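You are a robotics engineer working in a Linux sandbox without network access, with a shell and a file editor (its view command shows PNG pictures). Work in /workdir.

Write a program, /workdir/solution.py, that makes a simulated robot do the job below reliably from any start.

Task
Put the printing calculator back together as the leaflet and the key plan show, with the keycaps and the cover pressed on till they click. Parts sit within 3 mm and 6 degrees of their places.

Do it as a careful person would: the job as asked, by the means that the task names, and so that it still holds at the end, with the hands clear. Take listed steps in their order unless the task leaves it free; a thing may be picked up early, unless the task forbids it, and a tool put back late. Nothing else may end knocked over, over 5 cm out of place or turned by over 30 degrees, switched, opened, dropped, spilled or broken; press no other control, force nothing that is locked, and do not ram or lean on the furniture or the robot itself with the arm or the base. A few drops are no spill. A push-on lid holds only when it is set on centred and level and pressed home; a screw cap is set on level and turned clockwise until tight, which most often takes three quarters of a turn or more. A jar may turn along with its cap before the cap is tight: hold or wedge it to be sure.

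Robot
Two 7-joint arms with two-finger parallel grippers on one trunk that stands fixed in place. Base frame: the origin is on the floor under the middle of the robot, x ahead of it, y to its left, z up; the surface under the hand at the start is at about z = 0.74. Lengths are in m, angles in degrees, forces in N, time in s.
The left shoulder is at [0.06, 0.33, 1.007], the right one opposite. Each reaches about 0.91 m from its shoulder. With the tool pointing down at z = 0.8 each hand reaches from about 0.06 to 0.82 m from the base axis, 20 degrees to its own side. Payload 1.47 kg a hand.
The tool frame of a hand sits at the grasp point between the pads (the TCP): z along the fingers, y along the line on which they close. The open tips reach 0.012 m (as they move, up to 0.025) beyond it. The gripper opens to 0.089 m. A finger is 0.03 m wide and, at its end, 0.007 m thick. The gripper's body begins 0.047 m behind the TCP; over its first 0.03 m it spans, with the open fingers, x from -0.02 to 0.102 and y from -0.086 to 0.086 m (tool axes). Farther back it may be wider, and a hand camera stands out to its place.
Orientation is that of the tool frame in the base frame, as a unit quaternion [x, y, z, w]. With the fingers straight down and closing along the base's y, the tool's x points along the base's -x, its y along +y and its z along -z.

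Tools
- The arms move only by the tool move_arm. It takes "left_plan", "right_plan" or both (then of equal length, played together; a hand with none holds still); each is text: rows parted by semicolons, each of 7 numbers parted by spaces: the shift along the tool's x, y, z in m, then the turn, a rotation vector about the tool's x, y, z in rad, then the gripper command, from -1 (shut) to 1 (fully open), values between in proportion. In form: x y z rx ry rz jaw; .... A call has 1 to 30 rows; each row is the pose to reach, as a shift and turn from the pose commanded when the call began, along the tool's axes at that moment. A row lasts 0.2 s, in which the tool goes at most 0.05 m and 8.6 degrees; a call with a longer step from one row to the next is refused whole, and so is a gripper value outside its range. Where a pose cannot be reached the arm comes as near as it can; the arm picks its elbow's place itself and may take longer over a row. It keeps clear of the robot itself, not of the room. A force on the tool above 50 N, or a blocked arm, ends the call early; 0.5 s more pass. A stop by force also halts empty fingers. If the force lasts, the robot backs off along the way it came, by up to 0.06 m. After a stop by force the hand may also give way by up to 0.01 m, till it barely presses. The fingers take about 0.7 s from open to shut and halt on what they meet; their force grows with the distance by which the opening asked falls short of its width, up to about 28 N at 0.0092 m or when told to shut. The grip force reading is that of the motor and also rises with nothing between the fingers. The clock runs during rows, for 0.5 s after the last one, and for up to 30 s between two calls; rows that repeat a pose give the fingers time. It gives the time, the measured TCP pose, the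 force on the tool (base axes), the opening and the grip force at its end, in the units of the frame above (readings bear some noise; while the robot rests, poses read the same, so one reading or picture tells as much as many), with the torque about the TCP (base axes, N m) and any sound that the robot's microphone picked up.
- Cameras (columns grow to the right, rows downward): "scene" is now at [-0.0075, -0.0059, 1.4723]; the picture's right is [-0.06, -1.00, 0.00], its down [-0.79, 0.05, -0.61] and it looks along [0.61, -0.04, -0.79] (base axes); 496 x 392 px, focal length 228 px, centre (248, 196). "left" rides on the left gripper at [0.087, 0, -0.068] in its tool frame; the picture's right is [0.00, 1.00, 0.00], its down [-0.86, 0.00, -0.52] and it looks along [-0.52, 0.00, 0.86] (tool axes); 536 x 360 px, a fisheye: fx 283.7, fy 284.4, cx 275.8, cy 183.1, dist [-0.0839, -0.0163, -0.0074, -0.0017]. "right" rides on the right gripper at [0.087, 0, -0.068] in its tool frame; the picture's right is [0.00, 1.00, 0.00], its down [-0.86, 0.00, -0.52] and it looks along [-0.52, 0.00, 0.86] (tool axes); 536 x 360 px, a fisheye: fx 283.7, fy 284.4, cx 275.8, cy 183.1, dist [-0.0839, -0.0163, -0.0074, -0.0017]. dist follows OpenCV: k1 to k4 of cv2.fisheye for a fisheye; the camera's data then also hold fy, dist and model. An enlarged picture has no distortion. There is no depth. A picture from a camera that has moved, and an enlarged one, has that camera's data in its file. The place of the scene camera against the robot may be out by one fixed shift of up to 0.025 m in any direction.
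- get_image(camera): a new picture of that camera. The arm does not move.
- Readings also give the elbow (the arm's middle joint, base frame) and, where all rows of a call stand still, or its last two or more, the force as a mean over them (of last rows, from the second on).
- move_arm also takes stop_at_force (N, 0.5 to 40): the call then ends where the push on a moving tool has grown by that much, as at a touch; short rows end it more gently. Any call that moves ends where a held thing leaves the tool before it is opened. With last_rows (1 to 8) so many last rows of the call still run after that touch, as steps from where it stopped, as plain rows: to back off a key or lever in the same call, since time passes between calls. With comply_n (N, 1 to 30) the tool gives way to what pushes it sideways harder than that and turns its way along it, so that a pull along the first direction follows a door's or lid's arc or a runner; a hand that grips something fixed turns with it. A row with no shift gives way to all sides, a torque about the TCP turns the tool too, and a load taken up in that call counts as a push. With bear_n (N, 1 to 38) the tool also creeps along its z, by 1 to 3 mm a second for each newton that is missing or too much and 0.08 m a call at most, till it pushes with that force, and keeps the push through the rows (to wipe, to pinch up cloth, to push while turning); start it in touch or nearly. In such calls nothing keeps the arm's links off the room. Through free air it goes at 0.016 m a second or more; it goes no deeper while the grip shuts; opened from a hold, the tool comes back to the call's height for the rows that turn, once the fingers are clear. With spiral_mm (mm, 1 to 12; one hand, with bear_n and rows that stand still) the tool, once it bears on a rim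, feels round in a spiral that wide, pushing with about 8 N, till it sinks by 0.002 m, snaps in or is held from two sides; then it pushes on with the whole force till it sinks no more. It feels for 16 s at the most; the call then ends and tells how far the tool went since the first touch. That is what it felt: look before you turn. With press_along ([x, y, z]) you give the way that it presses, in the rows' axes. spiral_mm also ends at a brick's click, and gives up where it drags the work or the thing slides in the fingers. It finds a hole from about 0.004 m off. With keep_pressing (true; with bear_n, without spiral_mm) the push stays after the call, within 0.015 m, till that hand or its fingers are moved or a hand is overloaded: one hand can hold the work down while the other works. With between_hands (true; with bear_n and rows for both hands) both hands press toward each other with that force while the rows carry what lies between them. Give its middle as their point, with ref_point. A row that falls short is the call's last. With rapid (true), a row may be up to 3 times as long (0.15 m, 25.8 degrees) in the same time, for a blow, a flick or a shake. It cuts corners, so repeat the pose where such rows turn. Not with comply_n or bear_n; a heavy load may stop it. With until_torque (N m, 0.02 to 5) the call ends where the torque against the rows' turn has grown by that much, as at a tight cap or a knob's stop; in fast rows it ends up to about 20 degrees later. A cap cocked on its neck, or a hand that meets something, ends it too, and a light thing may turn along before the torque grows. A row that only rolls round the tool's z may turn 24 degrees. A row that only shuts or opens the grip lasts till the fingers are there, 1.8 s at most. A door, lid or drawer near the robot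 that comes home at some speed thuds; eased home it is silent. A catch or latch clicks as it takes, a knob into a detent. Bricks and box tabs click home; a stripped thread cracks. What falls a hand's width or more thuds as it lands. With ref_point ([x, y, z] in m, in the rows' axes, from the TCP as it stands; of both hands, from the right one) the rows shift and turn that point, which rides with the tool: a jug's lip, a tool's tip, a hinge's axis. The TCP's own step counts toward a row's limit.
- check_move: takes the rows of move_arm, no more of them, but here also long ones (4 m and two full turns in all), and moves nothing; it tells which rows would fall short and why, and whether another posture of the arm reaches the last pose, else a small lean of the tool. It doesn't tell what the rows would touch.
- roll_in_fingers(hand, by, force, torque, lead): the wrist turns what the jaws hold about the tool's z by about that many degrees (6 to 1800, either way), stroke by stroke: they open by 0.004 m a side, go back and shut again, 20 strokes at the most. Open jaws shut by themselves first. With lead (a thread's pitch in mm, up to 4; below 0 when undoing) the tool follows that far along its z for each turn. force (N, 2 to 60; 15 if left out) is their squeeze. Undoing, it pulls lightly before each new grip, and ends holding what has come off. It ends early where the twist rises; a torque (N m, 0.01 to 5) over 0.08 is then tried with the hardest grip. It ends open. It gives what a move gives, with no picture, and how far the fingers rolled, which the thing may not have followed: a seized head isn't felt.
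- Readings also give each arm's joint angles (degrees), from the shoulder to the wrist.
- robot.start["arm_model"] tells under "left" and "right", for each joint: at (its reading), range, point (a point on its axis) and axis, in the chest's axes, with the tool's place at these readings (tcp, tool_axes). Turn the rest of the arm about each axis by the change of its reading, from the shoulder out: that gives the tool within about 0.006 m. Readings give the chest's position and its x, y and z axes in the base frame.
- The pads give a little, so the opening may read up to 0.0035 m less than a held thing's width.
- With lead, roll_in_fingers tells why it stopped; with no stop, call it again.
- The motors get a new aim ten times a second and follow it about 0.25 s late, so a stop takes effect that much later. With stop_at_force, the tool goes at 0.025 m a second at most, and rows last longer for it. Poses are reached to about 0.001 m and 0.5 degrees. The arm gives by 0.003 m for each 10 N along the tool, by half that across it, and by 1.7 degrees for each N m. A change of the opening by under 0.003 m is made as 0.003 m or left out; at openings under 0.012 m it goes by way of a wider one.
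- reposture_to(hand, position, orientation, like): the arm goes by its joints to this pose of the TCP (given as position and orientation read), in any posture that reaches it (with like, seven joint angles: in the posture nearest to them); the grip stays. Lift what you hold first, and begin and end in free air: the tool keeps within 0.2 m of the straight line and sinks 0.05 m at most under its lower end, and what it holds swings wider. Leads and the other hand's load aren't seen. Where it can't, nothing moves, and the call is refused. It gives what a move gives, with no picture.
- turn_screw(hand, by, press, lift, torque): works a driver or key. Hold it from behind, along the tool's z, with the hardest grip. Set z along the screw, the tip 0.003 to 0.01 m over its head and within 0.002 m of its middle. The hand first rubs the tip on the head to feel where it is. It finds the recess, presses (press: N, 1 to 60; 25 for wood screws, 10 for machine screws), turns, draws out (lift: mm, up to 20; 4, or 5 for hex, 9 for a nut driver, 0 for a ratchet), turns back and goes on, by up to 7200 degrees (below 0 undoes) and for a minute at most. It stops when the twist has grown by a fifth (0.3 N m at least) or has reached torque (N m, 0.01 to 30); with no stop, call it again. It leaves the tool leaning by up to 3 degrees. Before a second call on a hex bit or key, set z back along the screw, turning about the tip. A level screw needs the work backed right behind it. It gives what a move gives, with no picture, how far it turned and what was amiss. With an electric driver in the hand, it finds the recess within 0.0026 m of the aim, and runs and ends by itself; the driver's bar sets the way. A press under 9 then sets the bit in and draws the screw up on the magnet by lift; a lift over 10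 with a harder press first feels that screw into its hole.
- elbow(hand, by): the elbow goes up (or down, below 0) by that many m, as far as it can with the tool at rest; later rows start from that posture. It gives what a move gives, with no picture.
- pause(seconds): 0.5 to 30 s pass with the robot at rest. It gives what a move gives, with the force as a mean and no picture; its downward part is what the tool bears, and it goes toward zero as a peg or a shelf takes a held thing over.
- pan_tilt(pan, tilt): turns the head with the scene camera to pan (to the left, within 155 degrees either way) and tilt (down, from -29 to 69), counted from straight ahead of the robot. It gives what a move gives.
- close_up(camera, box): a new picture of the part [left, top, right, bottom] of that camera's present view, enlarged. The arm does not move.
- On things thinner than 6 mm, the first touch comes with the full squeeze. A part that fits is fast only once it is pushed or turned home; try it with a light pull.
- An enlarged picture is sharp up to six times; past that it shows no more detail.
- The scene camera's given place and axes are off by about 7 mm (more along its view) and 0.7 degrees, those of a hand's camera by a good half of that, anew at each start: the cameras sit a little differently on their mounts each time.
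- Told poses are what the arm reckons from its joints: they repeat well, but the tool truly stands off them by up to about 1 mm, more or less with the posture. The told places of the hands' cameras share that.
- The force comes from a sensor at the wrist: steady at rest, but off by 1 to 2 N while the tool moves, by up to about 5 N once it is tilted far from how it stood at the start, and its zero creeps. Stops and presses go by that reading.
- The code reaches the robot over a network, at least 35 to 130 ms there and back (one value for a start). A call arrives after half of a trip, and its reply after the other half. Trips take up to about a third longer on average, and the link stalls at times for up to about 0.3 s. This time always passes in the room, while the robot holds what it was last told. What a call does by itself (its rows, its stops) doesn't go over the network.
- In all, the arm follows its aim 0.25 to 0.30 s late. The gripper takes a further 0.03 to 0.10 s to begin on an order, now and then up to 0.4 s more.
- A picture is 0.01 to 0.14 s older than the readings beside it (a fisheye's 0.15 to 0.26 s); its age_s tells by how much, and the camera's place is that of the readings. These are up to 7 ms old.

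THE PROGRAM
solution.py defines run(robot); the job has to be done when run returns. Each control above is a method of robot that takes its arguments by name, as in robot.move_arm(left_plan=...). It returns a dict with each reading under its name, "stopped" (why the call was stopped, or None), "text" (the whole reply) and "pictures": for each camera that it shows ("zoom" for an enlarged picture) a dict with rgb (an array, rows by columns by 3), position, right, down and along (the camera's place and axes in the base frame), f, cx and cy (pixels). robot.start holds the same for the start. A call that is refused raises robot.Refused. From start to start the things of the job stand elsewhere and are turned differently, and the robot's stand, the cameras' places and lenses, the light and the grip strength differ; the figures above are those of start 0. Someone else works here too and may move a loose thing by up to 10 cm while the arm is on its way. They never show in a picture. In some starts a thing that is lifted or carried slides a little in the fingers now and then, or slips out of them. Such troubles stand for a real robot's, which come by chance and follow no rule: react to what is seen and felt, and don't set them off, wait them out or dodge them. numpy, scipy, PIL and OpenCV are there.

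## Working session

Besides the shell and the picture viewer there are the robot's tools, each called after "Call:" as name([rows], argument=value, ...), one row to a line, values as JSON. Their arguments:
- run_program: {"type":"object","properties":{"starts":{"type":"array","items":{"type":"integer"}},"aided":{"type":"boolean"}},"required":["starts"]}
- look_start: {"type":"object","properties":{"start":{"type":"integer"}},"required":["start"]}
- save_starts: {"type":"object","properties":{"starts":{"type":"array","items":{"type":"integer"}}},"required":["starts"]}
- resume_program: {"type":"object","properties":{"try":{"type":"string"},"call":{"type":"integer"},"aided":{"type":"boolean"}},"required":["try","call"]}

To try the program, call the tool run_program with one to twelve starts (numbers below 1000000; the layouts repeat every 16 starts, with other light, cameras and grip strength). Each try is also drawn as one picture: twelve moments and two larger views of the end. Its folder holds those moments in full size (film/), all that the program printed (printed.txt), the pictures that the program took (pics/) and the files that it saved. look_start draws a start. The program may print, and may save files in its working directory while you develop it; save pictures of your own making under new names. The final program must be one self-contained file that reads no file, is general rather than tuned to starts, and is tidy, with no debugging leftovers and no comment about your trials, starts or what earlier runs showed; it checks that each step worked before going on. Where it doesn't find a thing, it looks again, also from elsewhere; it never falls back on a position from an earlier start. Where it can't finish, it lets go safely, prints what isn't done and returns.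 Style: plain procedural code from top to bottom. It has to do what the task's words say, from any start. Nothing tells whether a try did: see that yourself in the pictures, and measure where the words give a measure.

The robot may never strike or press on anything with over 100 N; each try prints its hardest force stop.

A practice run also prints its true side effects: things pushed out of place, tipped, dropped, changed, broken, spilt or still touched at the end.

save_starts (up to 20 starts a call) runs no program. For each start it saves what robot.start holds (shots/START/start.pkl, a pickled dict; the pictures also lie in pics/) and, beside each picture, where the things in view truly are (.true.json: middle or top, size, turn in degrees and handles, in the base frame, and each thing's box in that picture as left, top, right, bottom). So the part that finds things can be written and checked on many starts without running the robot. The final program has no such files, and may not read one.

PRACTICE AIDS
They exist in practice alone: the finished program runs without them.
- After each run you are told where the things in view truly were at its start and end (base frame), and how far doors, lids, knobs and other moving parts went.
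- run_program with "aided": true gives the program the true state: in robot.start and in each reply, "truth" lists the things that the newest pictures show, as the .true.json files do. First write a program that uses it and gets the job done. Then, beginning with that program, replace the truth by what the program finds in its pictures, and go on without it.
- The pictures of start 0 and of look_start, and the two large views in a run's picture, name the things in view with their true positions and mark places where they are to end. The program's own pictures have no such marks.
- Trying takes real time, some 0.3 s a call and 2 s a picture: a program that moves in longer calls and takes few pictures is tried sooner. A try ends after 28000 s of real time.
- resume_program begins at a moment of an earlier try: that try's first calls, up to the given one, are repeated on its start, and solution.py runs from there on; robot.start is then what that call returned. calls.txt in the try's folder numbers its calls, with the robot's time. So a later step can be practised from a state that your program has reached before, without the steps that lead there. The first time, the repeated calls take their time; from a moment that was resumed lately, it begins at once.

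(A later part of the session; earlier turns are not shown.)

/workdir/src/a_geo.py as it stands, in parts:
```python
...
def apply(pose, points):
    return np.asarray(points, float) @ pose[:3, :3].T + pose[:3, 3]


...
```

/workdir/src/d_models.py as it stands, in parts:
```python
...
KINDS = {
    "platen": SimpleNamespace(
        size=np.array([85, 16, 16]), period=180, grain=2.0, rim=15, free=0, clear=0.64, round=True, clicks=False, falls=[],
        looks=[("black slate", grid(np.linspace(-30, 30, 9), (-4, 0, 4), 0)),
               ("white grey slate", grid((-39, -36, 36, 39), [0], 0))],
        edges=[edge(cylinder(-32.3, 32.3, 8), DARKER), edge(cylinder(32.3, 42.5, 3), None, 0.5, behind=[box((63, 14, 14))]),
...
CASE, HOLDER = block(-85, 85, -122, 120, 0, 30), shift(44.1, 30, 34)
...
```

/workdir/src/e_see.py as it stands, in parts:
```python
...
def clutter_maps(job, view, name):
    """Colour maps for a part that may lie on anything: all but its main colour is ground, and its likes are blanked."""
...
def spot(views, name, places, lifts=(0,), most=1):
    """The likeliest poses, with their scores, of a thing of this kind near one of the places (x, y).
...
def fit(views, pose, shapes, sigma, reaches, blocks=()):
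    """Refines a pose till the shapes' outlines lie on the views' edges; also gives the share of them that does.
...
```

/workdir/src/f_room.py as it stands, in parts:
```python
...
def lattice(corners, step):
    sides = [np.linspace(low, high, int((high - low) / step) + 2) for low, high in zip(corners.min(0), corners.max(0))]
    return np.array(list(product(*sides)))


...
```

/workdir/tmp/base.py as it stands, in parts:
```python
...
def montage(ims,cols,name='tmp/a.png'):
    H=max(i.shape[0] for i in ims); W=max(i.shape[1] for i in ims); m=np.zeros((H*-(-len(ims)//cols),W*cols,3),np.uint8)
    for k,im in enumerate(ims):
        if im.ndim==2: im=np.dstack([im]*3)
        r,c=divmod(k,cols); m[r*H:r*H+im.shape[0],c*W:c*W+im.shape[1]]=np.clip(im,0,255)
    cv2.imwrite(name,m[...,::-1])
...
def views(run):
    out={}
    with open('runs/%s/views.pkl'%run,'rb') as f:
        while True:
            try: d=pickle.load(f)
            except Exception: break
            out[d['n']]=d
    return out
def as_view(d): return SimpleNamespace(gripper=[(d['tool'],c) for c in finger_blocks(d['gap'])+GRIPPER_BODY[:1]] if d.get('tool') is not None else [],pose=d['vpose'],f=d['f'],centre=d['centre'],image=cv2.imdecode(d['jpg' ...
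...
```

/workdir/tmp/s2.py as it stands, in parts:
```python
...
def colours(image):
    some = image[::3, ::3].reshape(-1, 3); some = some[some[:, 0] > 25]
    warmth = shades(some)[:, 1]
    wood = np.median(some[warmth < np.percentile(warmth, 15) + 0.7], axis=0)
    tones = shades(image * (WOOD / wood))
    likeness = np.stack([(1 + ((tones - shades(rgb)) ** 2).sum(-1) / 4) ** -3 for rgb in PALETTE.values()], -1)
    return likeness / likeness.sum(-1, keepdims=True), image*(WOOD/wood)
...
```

View /workdir/tmp/a.png

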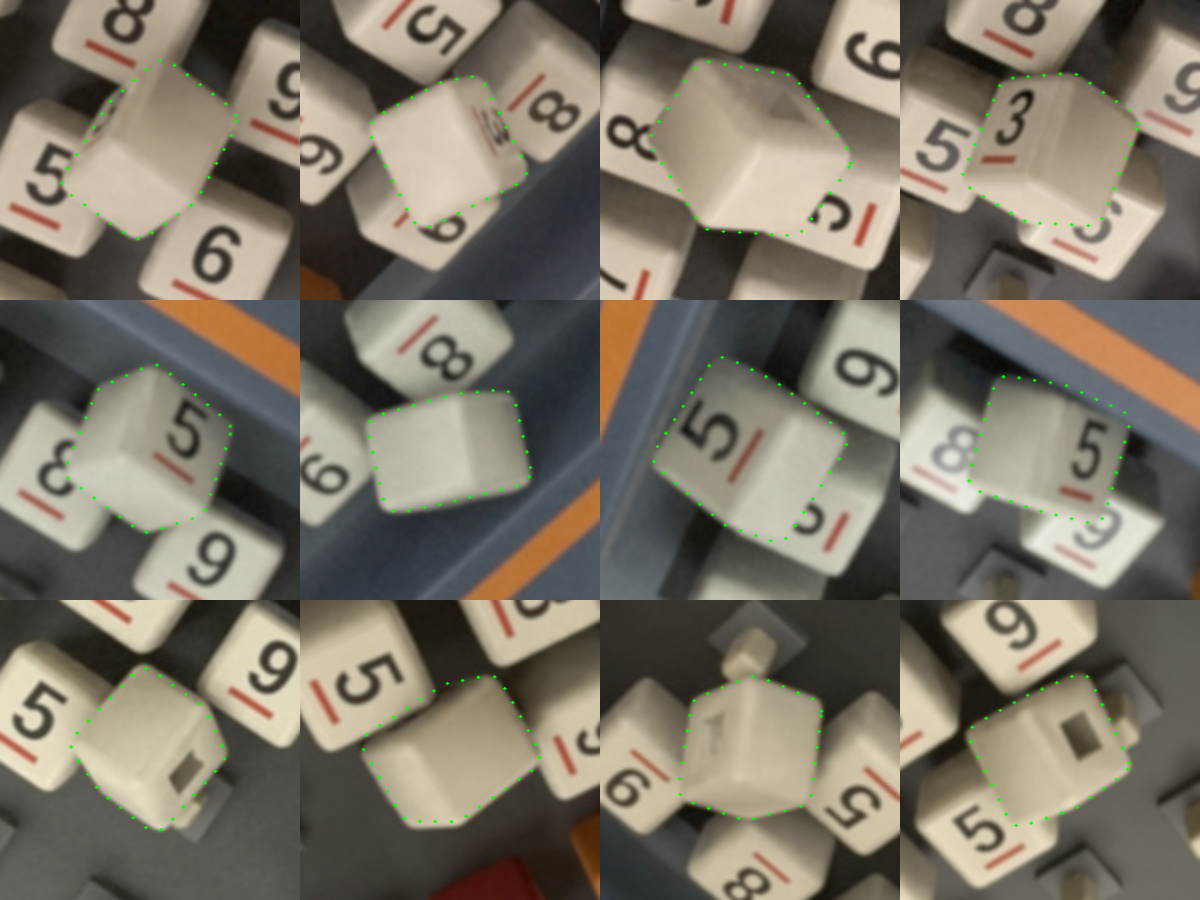

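```bash
cd /workdir && cat > tmp/w2.py <<'E'
exec(open('/workdir/tmp/base.py').read())
ims=[]
for run,at in (('019_start47',(558,18,778)),('019_start46',None),('019_start52',None)):
    V=views(run); L=open('runs/%s/out.txt'%run).read().split('\n')
    ns=[int(re.search(r'#(\d+)',L[i+1])[1]) for i,l in enumerate(L) if 'on calculator platen' in l][:4] if (re:=__import__('re')) else 0
    print(run,[l[:150] for l in L if 'platen' in l and ('located' in l or 'on calc' in l)][:8])
    for n in ns:
        d=V[n]; v=as_view(d); job=SimpleNamespace(calculator=d['pose'],fitted=[],loose={},rest=None,map=None)
        v.colours=clutter_maps(job,v,'platen')
        places = apply(job.calculator, lattice(CASE * (1, 1, 0), 2))[::2, :2]
        leads=spot([v],'platen',places,(35,),most=10)
        print(n,at and apply(inv(job.calculator),at).round(),[(round(float(s),2),apply(inv(job.calculator),p[:3,3])[:2].round().astype(int).tolist(),round(fit([v],p,KINDS['platen'].edges,(8,8,8,.001,12,10),(6,3,1.5,.8,.5))[1],2)) for s,p in leads])
        if len(ims)<8:
            ims+=[cv2.resize(255*(v.image/255)**0.7,(380,380)),cv2.resize(255*np.dstack([v.colours['black'],v.colours['white']+v.colours['grey'],v.colours['white']]),(380,380))]
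montage(ims,4)
E
timeout 500 python tmp/w2.py 2>&1 | sed 's/np.float64//g'
```

```text
019_start47 ['   located platen 1 share 0.78 [722.98 -95.44 747.93   0.    -0.    24.27] off [-1.02  0.56 -0.07] up [ 0. -0.  1.]', '   located platen 1 share 0.89 [719.68 -96.95 746.02   0.5   -2.46  24.08] off [-3.3  -1.51 -1.91] up [ 0.04 -0.    1.  ]', '   on calculator platen [(0.71, [-24.0, 110.0, 43.0]), (0.64, [-51.0, -74.0, 43.0])]', '   located platen 4 share 0.45 [572.41 -45.39 778.74   0.04  -0.94   4.47] off [-1.51  0.05 -4.26] up [0.02 0.   1.  ]', '   located platen 4 share 0.24 [589.75 162.16 767.43  -2.27  -2.66 -62.03] off [  2.49  21.53 -15.57] up [ 0.06 -0.01  1.  ]', '   on calculator platen [(0.68, [-51.0, -55.0, 43.0]), (0.63, [-24.0, 94.0, 44.0])]', '   located platen 4 share 0.36 [597.95 108.33 777.59  -0.67  -2.74  95.33] off [  9.28 -13.7   -5.41] up [ 0.02 -0.04  1.  ]', '   located platen 4 share 0.43 [ 570.44   -6.89  768.85    2.93  -15.09 -174.63] off [ -2.73  21.6  -14.15] up [-0.03  0.17  0.98]']
20 [-13.  46.  38.] [(0.7, [-24, 110], (0.75)), (0.62, [-51, -72], (0.3)), (0.57, [-49, -29], (0.3)), (0.51, [-10, 51], (0.58)), (0.45, [26, -25], (0.33)), (0.39, [4, -70], (0.34)), (0.39, [53, 21], (0.51)), (0.34, [8, -114], (0.37)), (0.33, [-53, 49], (0.34)), (0.31, [50, -63], (0.44))]
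37 [-12.  47.  38.] [(0.68, [-51, -55], (0.31)), (0.64, [-24, 94], (0.82)), (0.63, [-24, 45], (0.55)), (0.59, [-44, -98], (0.26)), (0.52, [16, -55], (0.28)), (0.48, [24, 29], (0.35)), (0.46, [2, -98], (0.27)), (0.38, [47, -86], (0.39)), (0.33, [55, -39], (0.43)), (0.33, [-63, -13], (0.47))]
54 [-12.  46.  38.] [(0.87, [-28, -76], (0.24)), (0.56, [59, 19], (0.44)), (0.54, [-47, -39], (0.41)), (0.5, [0, -25], (0.42)), (0.49, [75, -63], (0.41)), (0.47, [-20, 43], (0.34)), (0.41, [-14, 110], (0.71)), (0.41, [28, -78], (0.35)), (0.37, [24, 43], (0.38)), (0.35, [79, -19], (0.34))]
71 [-13.  47.  38.] [(0.69, [-16, 72], (0.27)), (0.55, [-69, -66], (0.28)), (0.51, [49, -37], (0.4)), (0.5, [-54, -25], (0.25)), (0.48, [0, -78], (0.32)), (0.44, [-42, 108], (0.42)), (0.42, [51, 17], (0.42)), (0.4, [6, -23], (0.4)), (0.4, [20, 49], (0.39)), (0.4, [-42, -100], (0.58))]
019_start46 ['   located platen 1 share 0.78 [ 582.33 -288.22  748.11   -0.      0.     25.9 ] off [-3.67  1.78  0.11] up [-0. -0.  1.]', '   located platen 1 share 0.72 [ 580.37 -289.19  748.19    0.     -0.     25.87] off [-1.95 -0.98  0.08] up [ 0. -0.  1.]', '   on calculator platen [(0.72, [-2.0, 41.0, 42.0]), (0.51, [55.0, 21.0, 42.0])]', '   located platen 4 share 0.69 [625.15 -59.74 778.26   1.02   2.01 120.45] off [ 1.79 -1.42 -4.74] up [-0.    0.03  1.  ]', '   located platen 1 share 0.71 [622.54 -60.41 778.29   1.02   2.01 120.25] off [-2.6  -0.68  0.04] up [-0.    0.03  1.  ]', '   located platen 1 share 0.81 [680.35  99.77 747.88  -0.    -0.   -15.05] off [ 0.35 -0.23 -0.12] up [0. 0. 1.]', '   located platen 1 share 0.88 [678.42 100.61 747.05  -0.35  -2.68 -15.05] off [-1.94  0.84 -0.83] up [0.05 0.   1.  ]']
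20 None [(0.72, [-2, 41], (0.71)), (0.53, [-38, -110], (0.35)), (0.52, [55, 21], (0.48)), (0.5, [6, -39], (0.37)), (0.44, [45, -55], (0.42)), (0.43, [-49, -39], (0.44)), (0.3, [-43, 54], (0.3)), (0.27, [-14, 106], (0.62)), (0.26, [-77, -94], (0.41)), (0.2, [-34, 1], (0.37))]
019_start52 ['   located platen 1 share 0.80 [ 846.07 -266.11  747.89   -0.      0.    120.94] off [ 0.07 -0.11 -0.11] up [-0.  0.  1.]', '   located platen 1 share 0.79 [ 844.4  -264.36  747.88   -0.      0.    121.12] off [-1.67  1.75 -0.01] up [-0.  0.  1.]', '   located platen 1 share 0.80 [ 699.83 -480.27  747.89   -0.      0.    165.25] off [-0.17 -0.27 -0.11] up [-0. -0.  1.]', '   located platen 1 share 0.87 [ 698.75 -480.71  746.18   -4.15    0.54  165.14] off [-1.07 -0.44 -1.71] up [-0.05 -0.    1.  ]', '   on calculator platen [(0.58, [-4.0, 13.0, 42.0]), (0.5, [55.0, 21.0, 42.0])]', '   located platen 4 share 0.70 [711.02 -69.42 777.9   -1.01  -0.67  59.21] off [-1.17 -2.3  -5.1 ] up [ 0.   -0.02  1.  ]', '   located platen 4 share 0.73 [710.84 -69.8  778.38  -1.07  -0.57  59.26] off [-0.18 -0.38  0.48] up [-0.   -0.02  1.  ]', '   located platen 1 share 0.81 [710.5  -67.99 778.34  -1.07  -0.58  59.01] off [-0.34  1.81 -0.04] up [-0.   -0.02  1.  ]']
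22 None [(0.67, [-83, -106], (0.33)), (0.57, [-4, 13], (0.82)), (0.49, [57, 21], (0.46)), (0.44, [-24, -39], (0.35)), (0.43, [31, -39], (0.37)), (0.36, [-42, 52], (0.36)), (0.33, [12, -78], (0.23)), (0.3, [2, 74], (0.19)), (0.26, [-61, -69], (0.25)), (0.25, [-28, 108], (0.49))]
```

View /workdir/tmp/a.png

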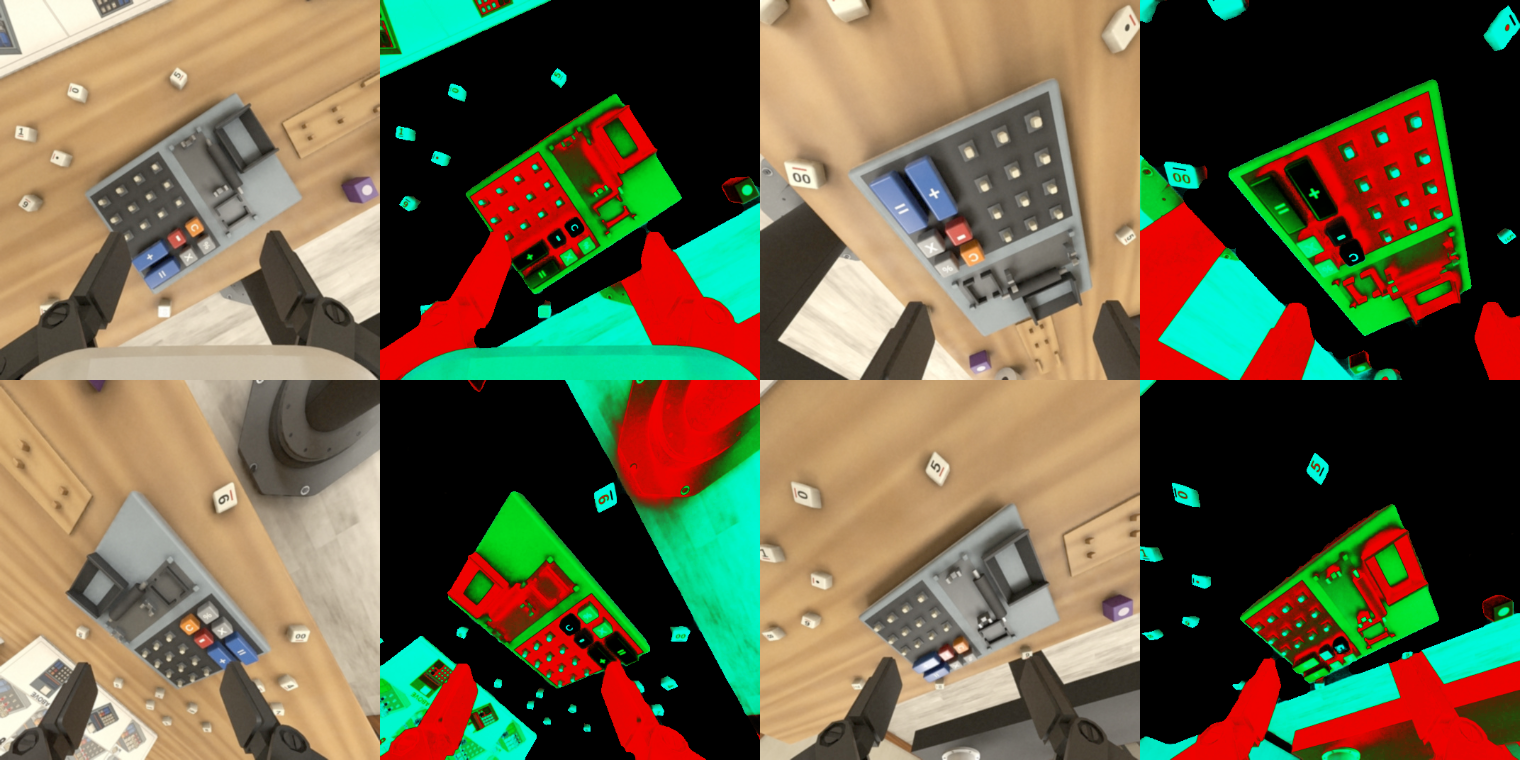

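```bash
cd /workdir; ls; cat build.sh; wc -l src/*.py dev/dbg.py; cp -r src old/src5
```

```text
build.sh
dev
old
pics
runs
shots
solution.py
src
start0
tmp
#!/bin/bash
# build.sh [final] : concatenates src into solution.py
cd /workdir
if [ "$1" = final ]; then cat src/[a-w]_*.py | grep -v '# DBG$' > solution.py; else cat src/[a-w]_*.py dev/dbg.py > solution.py; fi
python -c "compile(open('solution.py').read(),'s','exec')" && wc -l solution.py
   75 src/a_geo.py
   97 src/b_arm.py
   71 src/c_cam.py
  191 src/d_models.py
  232 src/e_see.py
  119 src/f_room.py
  161 src/g_plan.py
   69 src/h_survey.py
  269 src/i_look.py
  213 src/j_hands.py
  195 src/k_run.py
   22 dev/dbg.py
 1714 total
```

```bash
cd /workdir; cat src/a_geo.py src/b_arm.py src/c_cam.py src/d_models.py
```

```text
"""Reassembles the printing calculator: platen, cartridge, cover, roll, then the keycaps row by row.

Lengths are in millimetres and angles in degrees; poses are 4 x 4 matrices in the base frame.
"""
from functools import cache
from itertools import product
from types import SimpleNamespace

import cv2
import numpy as np
from numpy.linalg import inv, norm
from scipy.optimize import least_squares
from scipy.spatial.transform import Rotation

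TABLE = 740.0
HANDS = ("left", "right")
SIDE = {"left": 1, "right": -1}
OTHER = {"left": "right", "right": "left"}


# ---------------------------------------------------------------- poses

def frame(position=(0, 0, 0), rotation=np.eye(3)):
    pose = np.eye(4)
    pose[:3, :3], pose[:3, 3] = rotation, position
    return pose


def shift(x=0.0, y=0.0, z=0.0):
    return frame((x, y, z))


def turn(axis, angle):
    return frame(rotation=Rotation.from_euler(axis, angle, degrees=True).as_matrix())


def twist(six):
    return frame(six[:3], Rotation.from_rotvec(np.radians(six[3:])).as_matrix())


def untwist(pose):
    return np.r_[pose[:3, 3], np.degrees(Rotation.from_matrix(pose[:3, :3]).as_rotvec())]


def apply(pose, points):
    return np.asarray(points, float) @ pose[:3, :3].T + pose[:3, 3]


def blend(a, b, part):
    return a @ twist(untwist(inv(a) @ b) * part)


def apart(a, b):
    """Distance and angle between two poses."""
    six = untwist(inv(a) @ b)
    return norm(six[:3]), norm(six[3:])


def nearest(poses, to):
    """The one of the poses that is turned least against the given one."""
    return min(poses, key=lambda pose: apart(pose, to)[1])


def unit(vector):
    return np.asarray(vector, float) / norm(vector)


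def heading(pose):
    return np.degrees(np.arctan2(pose[1, 0], pose[0, 0]))


def on_table(x, y, yaw=0.0):
    return shift(x, y, TABLE) @ turn("z", yaw)


# ---------------------------------------------------------------- moving the arms

UPPER_ARM, FOREARM, WRIST_BEHIND, WRIST_BESIDE = 297.7, 351.2, 247.0, 76.0
SHOULDER_CRANK, ELBOW_CRANK = 10.2, 22.95
MOST_STRETCH, MOST_SPIN = 641.0, 158.0
FULL_GAP = 89.0
TRAVEL_HEIGHT = TABLE + 160
DOWN = np.array([0.0, 0.0, -1.0])


def tool_pose(job, hand):
    rotation = Rotation.from_quat(job.reading[hand + "_orientation"]).as_matrix()
    return frame(np.array(job.reading[hand + "_position"]) * 1000, rotation)


def finger_gap(job, hand):
    return job.reading[hand + "_finger_gap"] * 1000


def tip_length(gap):
    """How far the fingertips reach beyond the TCP at this opening."""
    return np.sqrt(50.3 ** 2 - ((gap - 21) / 2) ** 2) - 25.2


def wrist(job, hand, poses):
    """Distance from shoulder to wrist, and angle of the last joint, for each tool pose."""
    out = poses[..., :3, 3] - WRIST_BEHIND * poses[..., :3, 2] - job.shoulder[hand]
    x, y, z = np.einsum("...i,...ij->j...", out, poses[..., :3, :3])
    return np.hypot(np.hypot(x, y) - WRIST_BESIDE, z), np.degrees(np.arctan2(y, x))


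def reaches(job, hand, poses):
    stretch, spin = wrist(job, hand, poses)
    return (200 < stretch) & (stretch < MOST_STRETCH) & (abs(spin) < MOST_SPIN)


def tool_at(job, hand, position, pointing, spin):
    """The tool pose with this position, direction of the fingers and angle of the last joint."""
    z = unit(pointing)
    y = unit(np.cross(z, position - WRIST_BEHIND * z - job.shoulder[hand]))
    return frame(position, np.c_[np.cross(y, z), y, z]) @ turn("z", -spin)


def corner_angle(a, b, opposite):
    return np.degrees(np.arccos(np.clip((a * a + b * b - opposite ** 2) / (2 * a * b), -1, 1)))


def posture(job, hand, pose):
    """Joint angles near those that reach the pose with the elbow up and the wrist not flipped."""
    stretch, spin = wrist(job, hand, pose)
    x, y, z = apply(pose @ turn("z", spin), (-WRIST_BESIDE, 0, -WRIST_BEHIND)) - job.shoulder[hand]
    bearing, rise, lean = np.degrees(np.arctan2((y, z, pose[:2, 2] @ unit((x, y))), (x, np.hypot(x, y), -pose[2, 2])))
    shoulder = 90 - rise - corner_angle(UPPER_ARM, stretch, FOREARM) - SHOULDER_CRANK
    elbow = corner_angle(UPPER_ARM, FOREARM, stretch) - ELBOW_CRANK
    return [-SIDE[hand] * bearing, shoulder, 0, 180 - elbow, 0, elbow - shoulder - lean, SIDE[hand] * spin]


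def swing(job, hand, poses):
    """Takes the tool to the last of the poses by the arm's joints, or through all of them if that is refused."""
    goal = poses[-1]
    try:
        job.reading = job.robot.reposture_to(
            hand=hand, position=(goal[:3, 3] / 1000).tolist(), like=[float(v) for v in posture(job, hand, goal)],
            orientation=Rotation.from_matrix(goal[:3, :3]).as_quat().tolist())
    except job.robot.Refused as refusal:
        P("   REFUSED", refusal, goal[:3, 3], np.round(posture(job, hand, goal)), job.reading[hand + "_joint angles"])  # DBG
        return follow(job, hand, poses)
    job.aim[hand] = tool_pose(job, hand) if job.reading["stopped"] else goal
    if VERBOSE: P("   swing", hand[0], job.reading["time"], goal[:3, 3], np.round(posture(job, hand, goal)), np.round(job.reading[hand + "_joint angles"]), apart(goal, tool_pose(job, hand)))  # DBG
    return not job.reading["stopped"]


def follow(job, hand, poses, gap=None, pace=40.0, **options):
    """Moves the tool through the poses on straight lines; tells whether it arrived."""
    if gap is not None:
        job.gap[hand] = gap
    jaw = job.gap[hand] / FULL_GAP * 2 - 1
    steps, last = [], job.aim[hand]
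    for pose in poses:
        distance, angle = apart(last, pose)
        count = int(max(distance / pace, angle / 8)) + 1
        steps += [blend(last, pose, (i + 1) / count) for i in range(count)]
        last = pose
    steps += [last] * 2
    for first in range(0, len(steps), 21):
        batch = steps[first:first + 21]
        rows = [untwist(inv(job.aim[hand]) @ step) for step in batch]
        plan = "; ".join(" ".join(f"{v:.5f}" for v in (*row[:3] / 1000, *np.radians(row[3:]), jaw)) for row in rows)
        job.reading = job.robot.move_arm(**{hand + "_plan": plan}, **options)
        job.heard += str(job.reading.get("heard", ""))
        if job.reading["stopped"] or "out of reach" in job.reading["text"]:
            job.aim[hand] = tool_pose(job, hand)
            return False
        job.aim[hand] = batch[-1]
    return True


# ---------------------------------------------------------------- pictures

WOOD = np.array([150.0, 103.0, 58.0])


def camera_pose(picture):
    axes = Rotation.from_matrix(np.c_[picture["right"], picture["down"], picture["along"]]).as_matrix()
    return frame(np.array(picture["position"]) * 1000, axes)


def lens_pixels(lens, points):
    """Where points, given in the camera's frame, lie in its whole picture."""
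    x, y, z = points.T
    aside = np.hypot(x, y) + 1e-9
    angle = np.arctan2(aside, z)
    bent = angle * np.polyval(np.r_[lens["dist"][::-1], 1], angle ** 2) if "dist" in lens else np.tan(angle)
    return np.c_[x, y] * (lens["f"] * bent / aside)[:, None] + (lens["cx"], lens["cy"])


def close_up(job, camera, points):
    """An enlarged picture that holds the points, with the camera's pose and the blocks of the gripper in front of it."""
    lens = job.lens[camera]
    told = tool_pose(job, camera) @ job.seat[camera] if camera in HANDS else camera_pose(lens)
    seen = apply(inv(told @ job.mount[camera]), points)
    seen[:, 2] = np.maximum(seen[:, 2], norm(seen[:, :2], axis=1) / 0.9)
    spots = lens_pixels(lens, seen)
    size = np.array(lens["rgb"].shape[1::-1])
    low, high = np.clip(spots.min(0), 0, size), np.clip(spots.max(0), 0, size)
    half = np.clip(high - low, size[0] / 6, size) / 2
    middle = np.clip((low + high) / 2, half, size - half)
    reply = job.robot.close_up(camera=camera, box=[int(v) for v in np.r_[middle - half, middle + half]])
    picture = reply["pictures"]["zoom"]
    return SimpleNamespace(told=camera_pose(picture), pose=camera_pose(picture) @ job.mount[camera], f=picture["f"],
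                           centre=np.array([picture["cx"], picture["cy"]]),
                           image=cv2.GaussianBlur(picture["rgb"].astype(np.float32), (0, 0), 0.8),
                           gripper=own_gripper(job, camera) if camera in HANDS else [])


def pixels(view, points, pose=np.eye(4)):
    seen = apply(inv(view.pose) @ pose, points)
    return seen[..., :2] / np.maximum(seen[..., 2:], 1) * view.f + view.centre


def sample(image, spots):
    count = spots.size // 2
    sheet = np.resize((spots - 0.5).astype(np.float32), (count // 512 + 1, 512, 2))
    values = cv2.remap(image, sheet, None, cv2.INTER_LINEAR, borderMode=cv2.BORDER_REPLICATE)
    return values.reshape(-1, *image.shape[2:])[:count].reshape(spots.shape[:-1] + image.shape[2:])


def top_view(views, low, high, height, grain):
    """The views, all taken from one point, redrawn as one that looks straight down.

    It covers the rectangle from low to high at the given height, with grain mm to a pixel.
    """
    eye = views[0].pose[:3, 3]
    x, y = np.meshgrid(np.arange(low[0], high[0], grain) + grain / 2, np.arange(high[1], low[1], -grain) - grain / 2)
    ground = np.stack([x, y, np.full_like(x, height)], -1)
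    image, best = np.zeros(x.shape + (3,), np.float32), np.zeros(x.shape)
    for view in views:
        spots = pixels(view, ground)
        inside = np.minimum(spots, view.image.shape[1::-1] - spots).min(-1)
        blur = 0.4 * grain * view.f / norm(eye - ground[len(x) // 2, len(x[0]) // 2])
        better = inside > best
        image[better] = sample(cv2.GaussianBlur(view.image, (0, 0), blur), spots)[better]
        best[better] = inside[better]
    return SimpleNamespace(pose=shift(*eye) @ turn("x", 180), f=(eye[2] - height) / grain, image=image, seen=best > 0,
                           centre=np.array([eye[0] - low[0], high[1] - eye[1]]) / grain, ground=ground,
                           gripper=views[0].gripper, colours=colour_maps(image))


# ---------------------------------------------------------------- what the things look like

LIGHTER, DARKER, PURPLER = (1, 1, 1), (-1, -1, -1), (1, -2, 1)
STEMS = {key: (x, y) for row, y in zip(("7 8 9", "4 5 6", "1 2 3", "0 00 ."), (-22.4, -49.4, -76.4, -103.4))
         for key, x in zip(row.split(), (-58, -31, -4))}

# Outlines of the legends as x,y in steps of 0.0504 mm, the ink on the left; a slash parts two outlines.
LEGENDS = {
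    "0": "-5,92 11,90 21,77 26,42 23,-10 14,-30 -1,-35 -14,-31 -24,-17 -28,17 -26,68 -17,87 / -8,119 -34,112 -51,91 "
         "-60,56 -61,10 -54,-23 -41,-47 -20,-60 8,-62 32,-53 49,-30 58,3 59,47 53,81 40,104 20,117",
    "00": "54,78 68,72 74,45 72,-4 58,-19 39,-13 33,14 34,57 40,73 / -54,78 -41,72 -35,50 -36,4 -42,-13 -56,-18 -70,-11 "
          "-75,15 -74,58 -67,73 / 46,98 26,90 12,69 8,33 11,-2 21,-24 36,-35 56,-38 75,-33 89,-19 97,4 99,39 95,66 "
          "85,85 70,96 / -59,98 -78,93 -91,79 -99,56 -100,22 -96,-4 -87,-24 -72,-35 -50,-38 -31,-31 -17,-15 -10,8 -9,43 "
          "-15,70 -25,87 -38,95",
    ".": "4,36 -22,28 -36,8 -37,-12 -27,-30 -9,-41 9,-41 29,-29 40,-4 29,23",
    "1": "22,119 -12,119 -56,89 -56,63 -17,87 -13,84 -13,-32 -16,-36 -57,-36 -57,-61 63,-61 63,-36 25,-36 22,-31",
    "2": "-39,111 -56,93 -63,70 -30,67 -18,89 2,93 19,85 22,64 13,47 -44,-5 -63,-33 -63,-59 59,-59 59,-33 -20,-32 "
         "-21,-23 45,34 57,63 53,92 38,110 13,119 -16,119",
    "3": "-18,118 -42,109 -57,92 -62,73 -30,71 -20,88 -2,93 15,88 22,75 20,57 8,46 -20,43 -20,19 12,15 25,2 25,-17 "
         "17,-30 0,-34 -20,-30 -33,-9 -63,-12 -64,-18 -55,-39 -35,-55 -9,-61 23,-59 48,-46 61,-19 56,13 26,32 51,50 "
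         "57,77 50,98 34,112 12,119",
    "4": "13,86 12,1 -37,1 -40,6 / 6,119 -69,2 -70,-20 -68,-24 12,-24 13,-60 41,-61 45,-58 45,-25 69,-23 69,0 45,2 "
         "45,119",
    "5": "-52,119 -54,116 -60,21 -28,20 -11,32 8,32 23,19 28,-3 21,-24 5,-34 -19,-32 -33,-13 -65,-16 -61,-31 -48,-48 "
         "-26,-59 6,-61 30,-55 48,-42 59,-24 62,0 59,24 47,45 27,57 1,60 -26,50 -23,90 -19,94 51,94 51,119",
    "6": "-6,28 18,24 27,2 23,-24 6,-36 -15,-31 -27,-8 -24,16 / -3,120 -29,112 -49,91 -60,60 -62,15 -57,-18 -43,-43 "
         "-23,-57 2,-61 28,-57 48,-43 58,-21 60,7 52,32 32,50 1,54 -29,38 -25,70 -11,90 10,93 26,76 55,80 46,102 "
         "28,116",
    "7": "59,119 -62,119 -62,91 21,91 24,87 -16,22 -33,-24 -37,-60 -3,-61 11,8 59,93",
    "8": "-14,22 11,22 26,8 26,-21 14,-36 -10,-37 -27,-25 -28,5 / -13,95 7,96 20,86 23,63 14,48 -9,46 -23,57 -24,82 / "
         "-21,118 -47,106 -60,83 -56,55 -33,34 -57,17 -64,-9 -58,-36 -40,-53 -14,-61 16,-60 42,-51 58,-31 62,-4 54,19 "
         "31,35 51,51 58,74 52,98 36,112 13,119",
    "9": "-5,94 16,86 25,59 18,37 -2,28 -21,35 -30,57 -25,83 / -9,120 -34,114 -51,101 -61,81 -63,51 -53,23 -32,6 -3,4 "
         "27,20 21,-15 7,-32 -15,-34 -30,-16 -60,-20 -50,-43 -32,-57 -2,-62 27,-54 46,-33 57,-1 59,45 53,80 40,104 "
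         "19,117",
}


def block(x0, x1, y0, y1, z0, z1):
    return np.array([[x, y, z] for x in (x0, x1) for y in (y0, y1) for z in (z0, z1)], float)


def box(size, centre=(0, 0, 0)):
    return block(-1, 1, -1, 1, -1, 1) * size / 2 + centre


def grid(xs, ys, z):
    return np.array([[x, y, z] for x in xs for y in ys], float)


def rounded(size, radius, centre=(0, 0, 0)):
    a, b = np.meshgrid(*[np.linspace(0, np.pi / 2, 5)] * 2)
    corner = np.stack([np.cos(a) * np.cos(b), np.sin(a) * np.cos(b), np.sin(b)], -1).reshape(-1, 3) * radius
    return np.vstack([(corner + np.array(size) / 2 - radius) * sign for sign in box(2)]) + centre


def disc(radius, z=0.0, count=48):
    angle = np.linspace(0, 2 * np.pi, count, endpoint=False)
    return np.c_[radius * np.cos(angle), radius * np.sin(angle), np.full(count, z)]


def cylinder(x0, x1, radius):
    return np.vstack([disc(radius, x0), disc(radius, x1)])[:, ::-1]


def rim(x, y, z):
    """Points along the four sides of a rectangle."""
    along = np.linspace(-0.8, 0.8, 5)
    return np.vstack([grid(along * x, (-y, y), z), grid((-x, x), along * y, z)])


def edge(points, step=None, weight=1.0, flat=False, behind=()):
    """An outline to be matched: that of the points' hull, or the flat polygon itself.

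    step is its change of colour, and behind lists the blocks of the same thing that may hide it.
    """
    return SimpleNamespace(points=np.asarray(points, float), step=step, weight=weight, flat=flat, behind=behind)


def legend_outlines(key):
    outlines = [np.array([point.split(",") for point in text.split()], float) * 0.0504 for text in LEGENDS[key].split("/")]
    return [np.c_[points[::-1], np.full(len(points), 7.7)] for points in outlines]


RED_BAR = edge(block(-4.06, 4.06, -5.83, -4.62, 7.7, 7.7), (0, -1, -1))
CAP_BODY = np.vstack([rounded((18, 18, 15), 2.1), block(-7.2, 7.2, -7.2, 7.2, 7.7, 7.7)])
COVER_BODY = np.vstack([rounded((150, 56, 28.6), 2.6), block(-75, 75, -28, 28, -14.3, -14.3)])

FALLS = [turn("x", 180), turn("x", 90), turn("x", -90), turn("y", 90), turn("y", -90)]
FACES_UP = [np.eye(4)] + FALLS

# A part has its origin in its middle, the calculator and the wooden rest have it on the table.
# looks: points on the thing, with the colours that they show.
# holds: for each way to grip it, the heading of the pads, its width between them, their depth and their shift.
# rim, free: how far above its seat it first meets the calculator, and where it may be let go.
# clear: the share of its outlines that shows when it is between the fingers.
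# falls: the ways in which it may have turned over when it has been dropped.
KINDS = {
    "platen": SimpleNamespace(
        size=np.array([85, 16, 16]), period=180, grain=2.0, rim=15, free=0, clear=0.64, round=True, clicks=False, falls=[],
        looks=[("black slate", grid(np.linspace(-30, 30, 9), (-4, 0, 4), 0)),
               ("white grey slate", grid((-39, -36, 36, 39), [0], 0))],
        edges=[edge(cylinder(-32.3, 32.3, 8), DARKER), edge(cylinder(32.3, 42.5, 3), None, 0.5, behind=[box((63, 14, 14))]),
               edge(cylinder(-42.5, -32.3, 3), None, 0.5, behind=[box((63, 14, 14))])],
        holds=[(0, 16, depth, along) for depth in (13, 10.5) for along in (0, -12, 12)]),
    "cartridge": SimpleNamespace(
        size=np.array([26, 30, 22.2]), period=180, grain=1.5, rim=8, free=0, clear=0.8, round=False, clicks=False, falls=FALLS,
        looks=[("purple", rim(10.5, 12.5, 11))],
        edges=[edge(rounded((26, 30, 22.2), 1.1)), edge(disc(7, 11.2), LIGHTER, behind=[box((24, 28, 20.4))])],
        holds=[(yaw, width, 11, along) for along in (0, -8, 8) for yaw, width in ((0, 30), (90, 26))]),
    "cover": SimpleNamespace(
        size=np.array([150, 56, 28.6]), period=360, grain=3.0, rim=5.5, free=1.5, clear=0.75, round=False, clicks=True, falls=[],
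        looks=[("slate black", grid(np.linspace(-70, 70, 7), (-10, 3, 23), 14)),
               ("red wood", grid(np.linspace(-60, 60, 7), [-19], 14))],
        edges=[edge(COVER_BODY), edge(block(-68, 68, -22, -16, 14.4, 14.4), (1, 0.2, -0.3)),
               edge(block(-56, 8, 12, 17, 14.4, 14.4), DARKER)],
        holds=[(0, 56, depth, along) for depth in (11, 7) for along in (0, -20, 20)]),
    "roll": SimpleNamespace(
        size=np.array([57, 48, 48]), period=180, grain=2.5, rim=18, free=0, clear=0.72, round=True, clicks=False, falls=FALLS[4:],
        looks=[("white grey", np.vstack([rim(25, 20, 0), grid((-25, 0, 25), [0], 21), grid((-25, 25), [0], -15)]))],
        edges=[edge(cylinder(-28.5, 28.5, 24), (-0.3, 0.2, 1))],
        holds=[(90, 57, 27, 0), (0, 48, 30, 0)]),
    "cap": SimpleNamespace(
        size=np.array([18, 18, 15]), period=90, grain=1.5, rim=10.5, free=7.2, clear=0.88, round=False, clicks=True, falls=FALLS,
        looks=[("white grey", rim(7, 7, 7))],
        edges=[edge(CAP_BODY, (0.2, 0.5, 1))],
        holds=[(yaw, 18, depth, along) for depth in (10, 6.5) for along in (0, -8, 8) for yaw in (0, 90)]),
    "holder": SimpleNamespace(
        size=np.array([33.2, 37.2, 8]), period=360, round=False, holds=[(0, 37.2, 6.5, 0), (90, 33.2, 6.5, 0)]),
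    "calculator": SimpleNamespace(
        size=np.array([170, 244, 0]), period=360, grain=5.0,
        looks=[("black slate", grid((-72, -44, -17, 15), (-36, -63, -90), 36)),
               ("grey", grid((25, 50, 75), (70, 90, 110), 30)), ("blue", grid((33, 60), (-72, -90, -108), 39)),
               ("red", grid([33], (-22, -49), 39)), ("wood", rim(97, 133, 15))]),
    "rest": SimpleNamespace(
        size=np.array([200, 60, 0]), period=360, grain=2.5,
        looks=[("shade", grid((-75, -25), (-10, 10), 5)), ("shade", grid((32, 50, 68), (-21.5, 21.5), 4)),
               ("wood", rim(92, 24, 4))]),
}

# Where each part belongs on the calculator, in the order of the leaflet.
SEATS = {"platen": shift(-24, 30, 43.6), "cartridge": shift(44.1, 30, 41.1), "cover": shift(0, 30, 45),
         "roll": shift(-24, 92, 54), **{key: shift(x, y, 40) for key, (x, y) in STEMS.items()}}

FUNCTION_KEYS = [((33, -22.4), 18, (1, 0.4, 0)), ((60, -22.4), 18, LIGHTER), ((33, -49.4), 18, (1, 0, 0)),
                 ((60, -49.4), 18, LIGHTER), ((33, -89.9), 45, (0, 0.4, 1)), ((60, -89.9), 45, (0, 0.4, 1))]
CALCULATOR_EDGES = [edge(block(-75.05, 76.08, -117.3, -8.16, 30.2, 30.2), DARKER),
                    edge(block(29.3, 36.1, -48, -44.8, 46.1, 46.1), LIGHTER)]
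CALCULATOR_EDGES += [edge(rounded((18, length, 15), 2.1, (*at, 38.5)), step, 0.4) for at, length, step in FUNCTION_KEYS]
BAY = edge(block(-69.1, 69.1, 6.07, 53.92, 30.3, 30.3), DARKER)
STEM = np.vstack([grid((-a, a), (-b, b), z) for a, b, z in
                  ((2, 2, 43), (3, 2, 42), (2, 3, 42), (3, 2, 34), (2, 3, 34), (2, 2, 33))])
CASE, HOLDER = block(-85, 85, -122, 120, 0, 30), shift(44.1, 30, 34)
CALCULATOR_BLOCKS = [CASE, block(9, 15, 21, 39, 30, 50.6), block(-63, -57, 21, 39, 30, 50.6),
                     block(-58, 10, 70, 114, 30, 48), apply(HOLDER, box(KINDS["holder"].size))]
CALCULATOR_BLOCKS += [box((18, length, 16), (*at, 38)) for at, length, _ in FUNCTION_KEYS]
CALCULATOR_BLOCKS += [box((6, 6, 13), (*at, 36.5)) for at in STEMS.values()]
REST_BLOCKS = [block(-100, 100, -30, 30, 0, 4)] + [box((5, 5, 10), at) for at in grid((-75, -25), (-10, 10), 5)]
REST_BLOCKS += [box((50, 5, 10), at) for at in grid([50], (-21.5, 21.5), 5)]


def kind_of(name):
    return KINDS["cap" if name in STEMS else name]


def edges_of(name):
    """The outlines by which a part that is known by name is measured."""
    if name in STEMS:
        return [RED_BAR] + [edge(points, DARKER, flat=True) for points in legend_outlines(name)]
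    return [edge(KINDS[name].edges[0].points)] if name == "roll" else KINDS[name].edges


def size_in(name, pose):
    """The part's extent along the axes in which its pose is given."""
    return abs(pose[:3, :3]) @ kind_of(name).size


def tumbled(name, pose):
    return abs(pose[2, 0]) > 0.7 if kind_of(name).round else pose[2, 2] < 0.7


def aloft(name, pose):
    """Whether the part lies on something higher than the wooden rest."""
    return pose[2, 3] - size_in(name, pose)[2] / 2 > TABLE + 18


def lying(name, place, yaw, fall=np.eye(4)):
    """The pose of the part on the table at this place, after it has fallen over so."""
    return on_table(*place[:2], yaw) @ shift(z=size_in(name, fall)[2] / 2) @ fall
```

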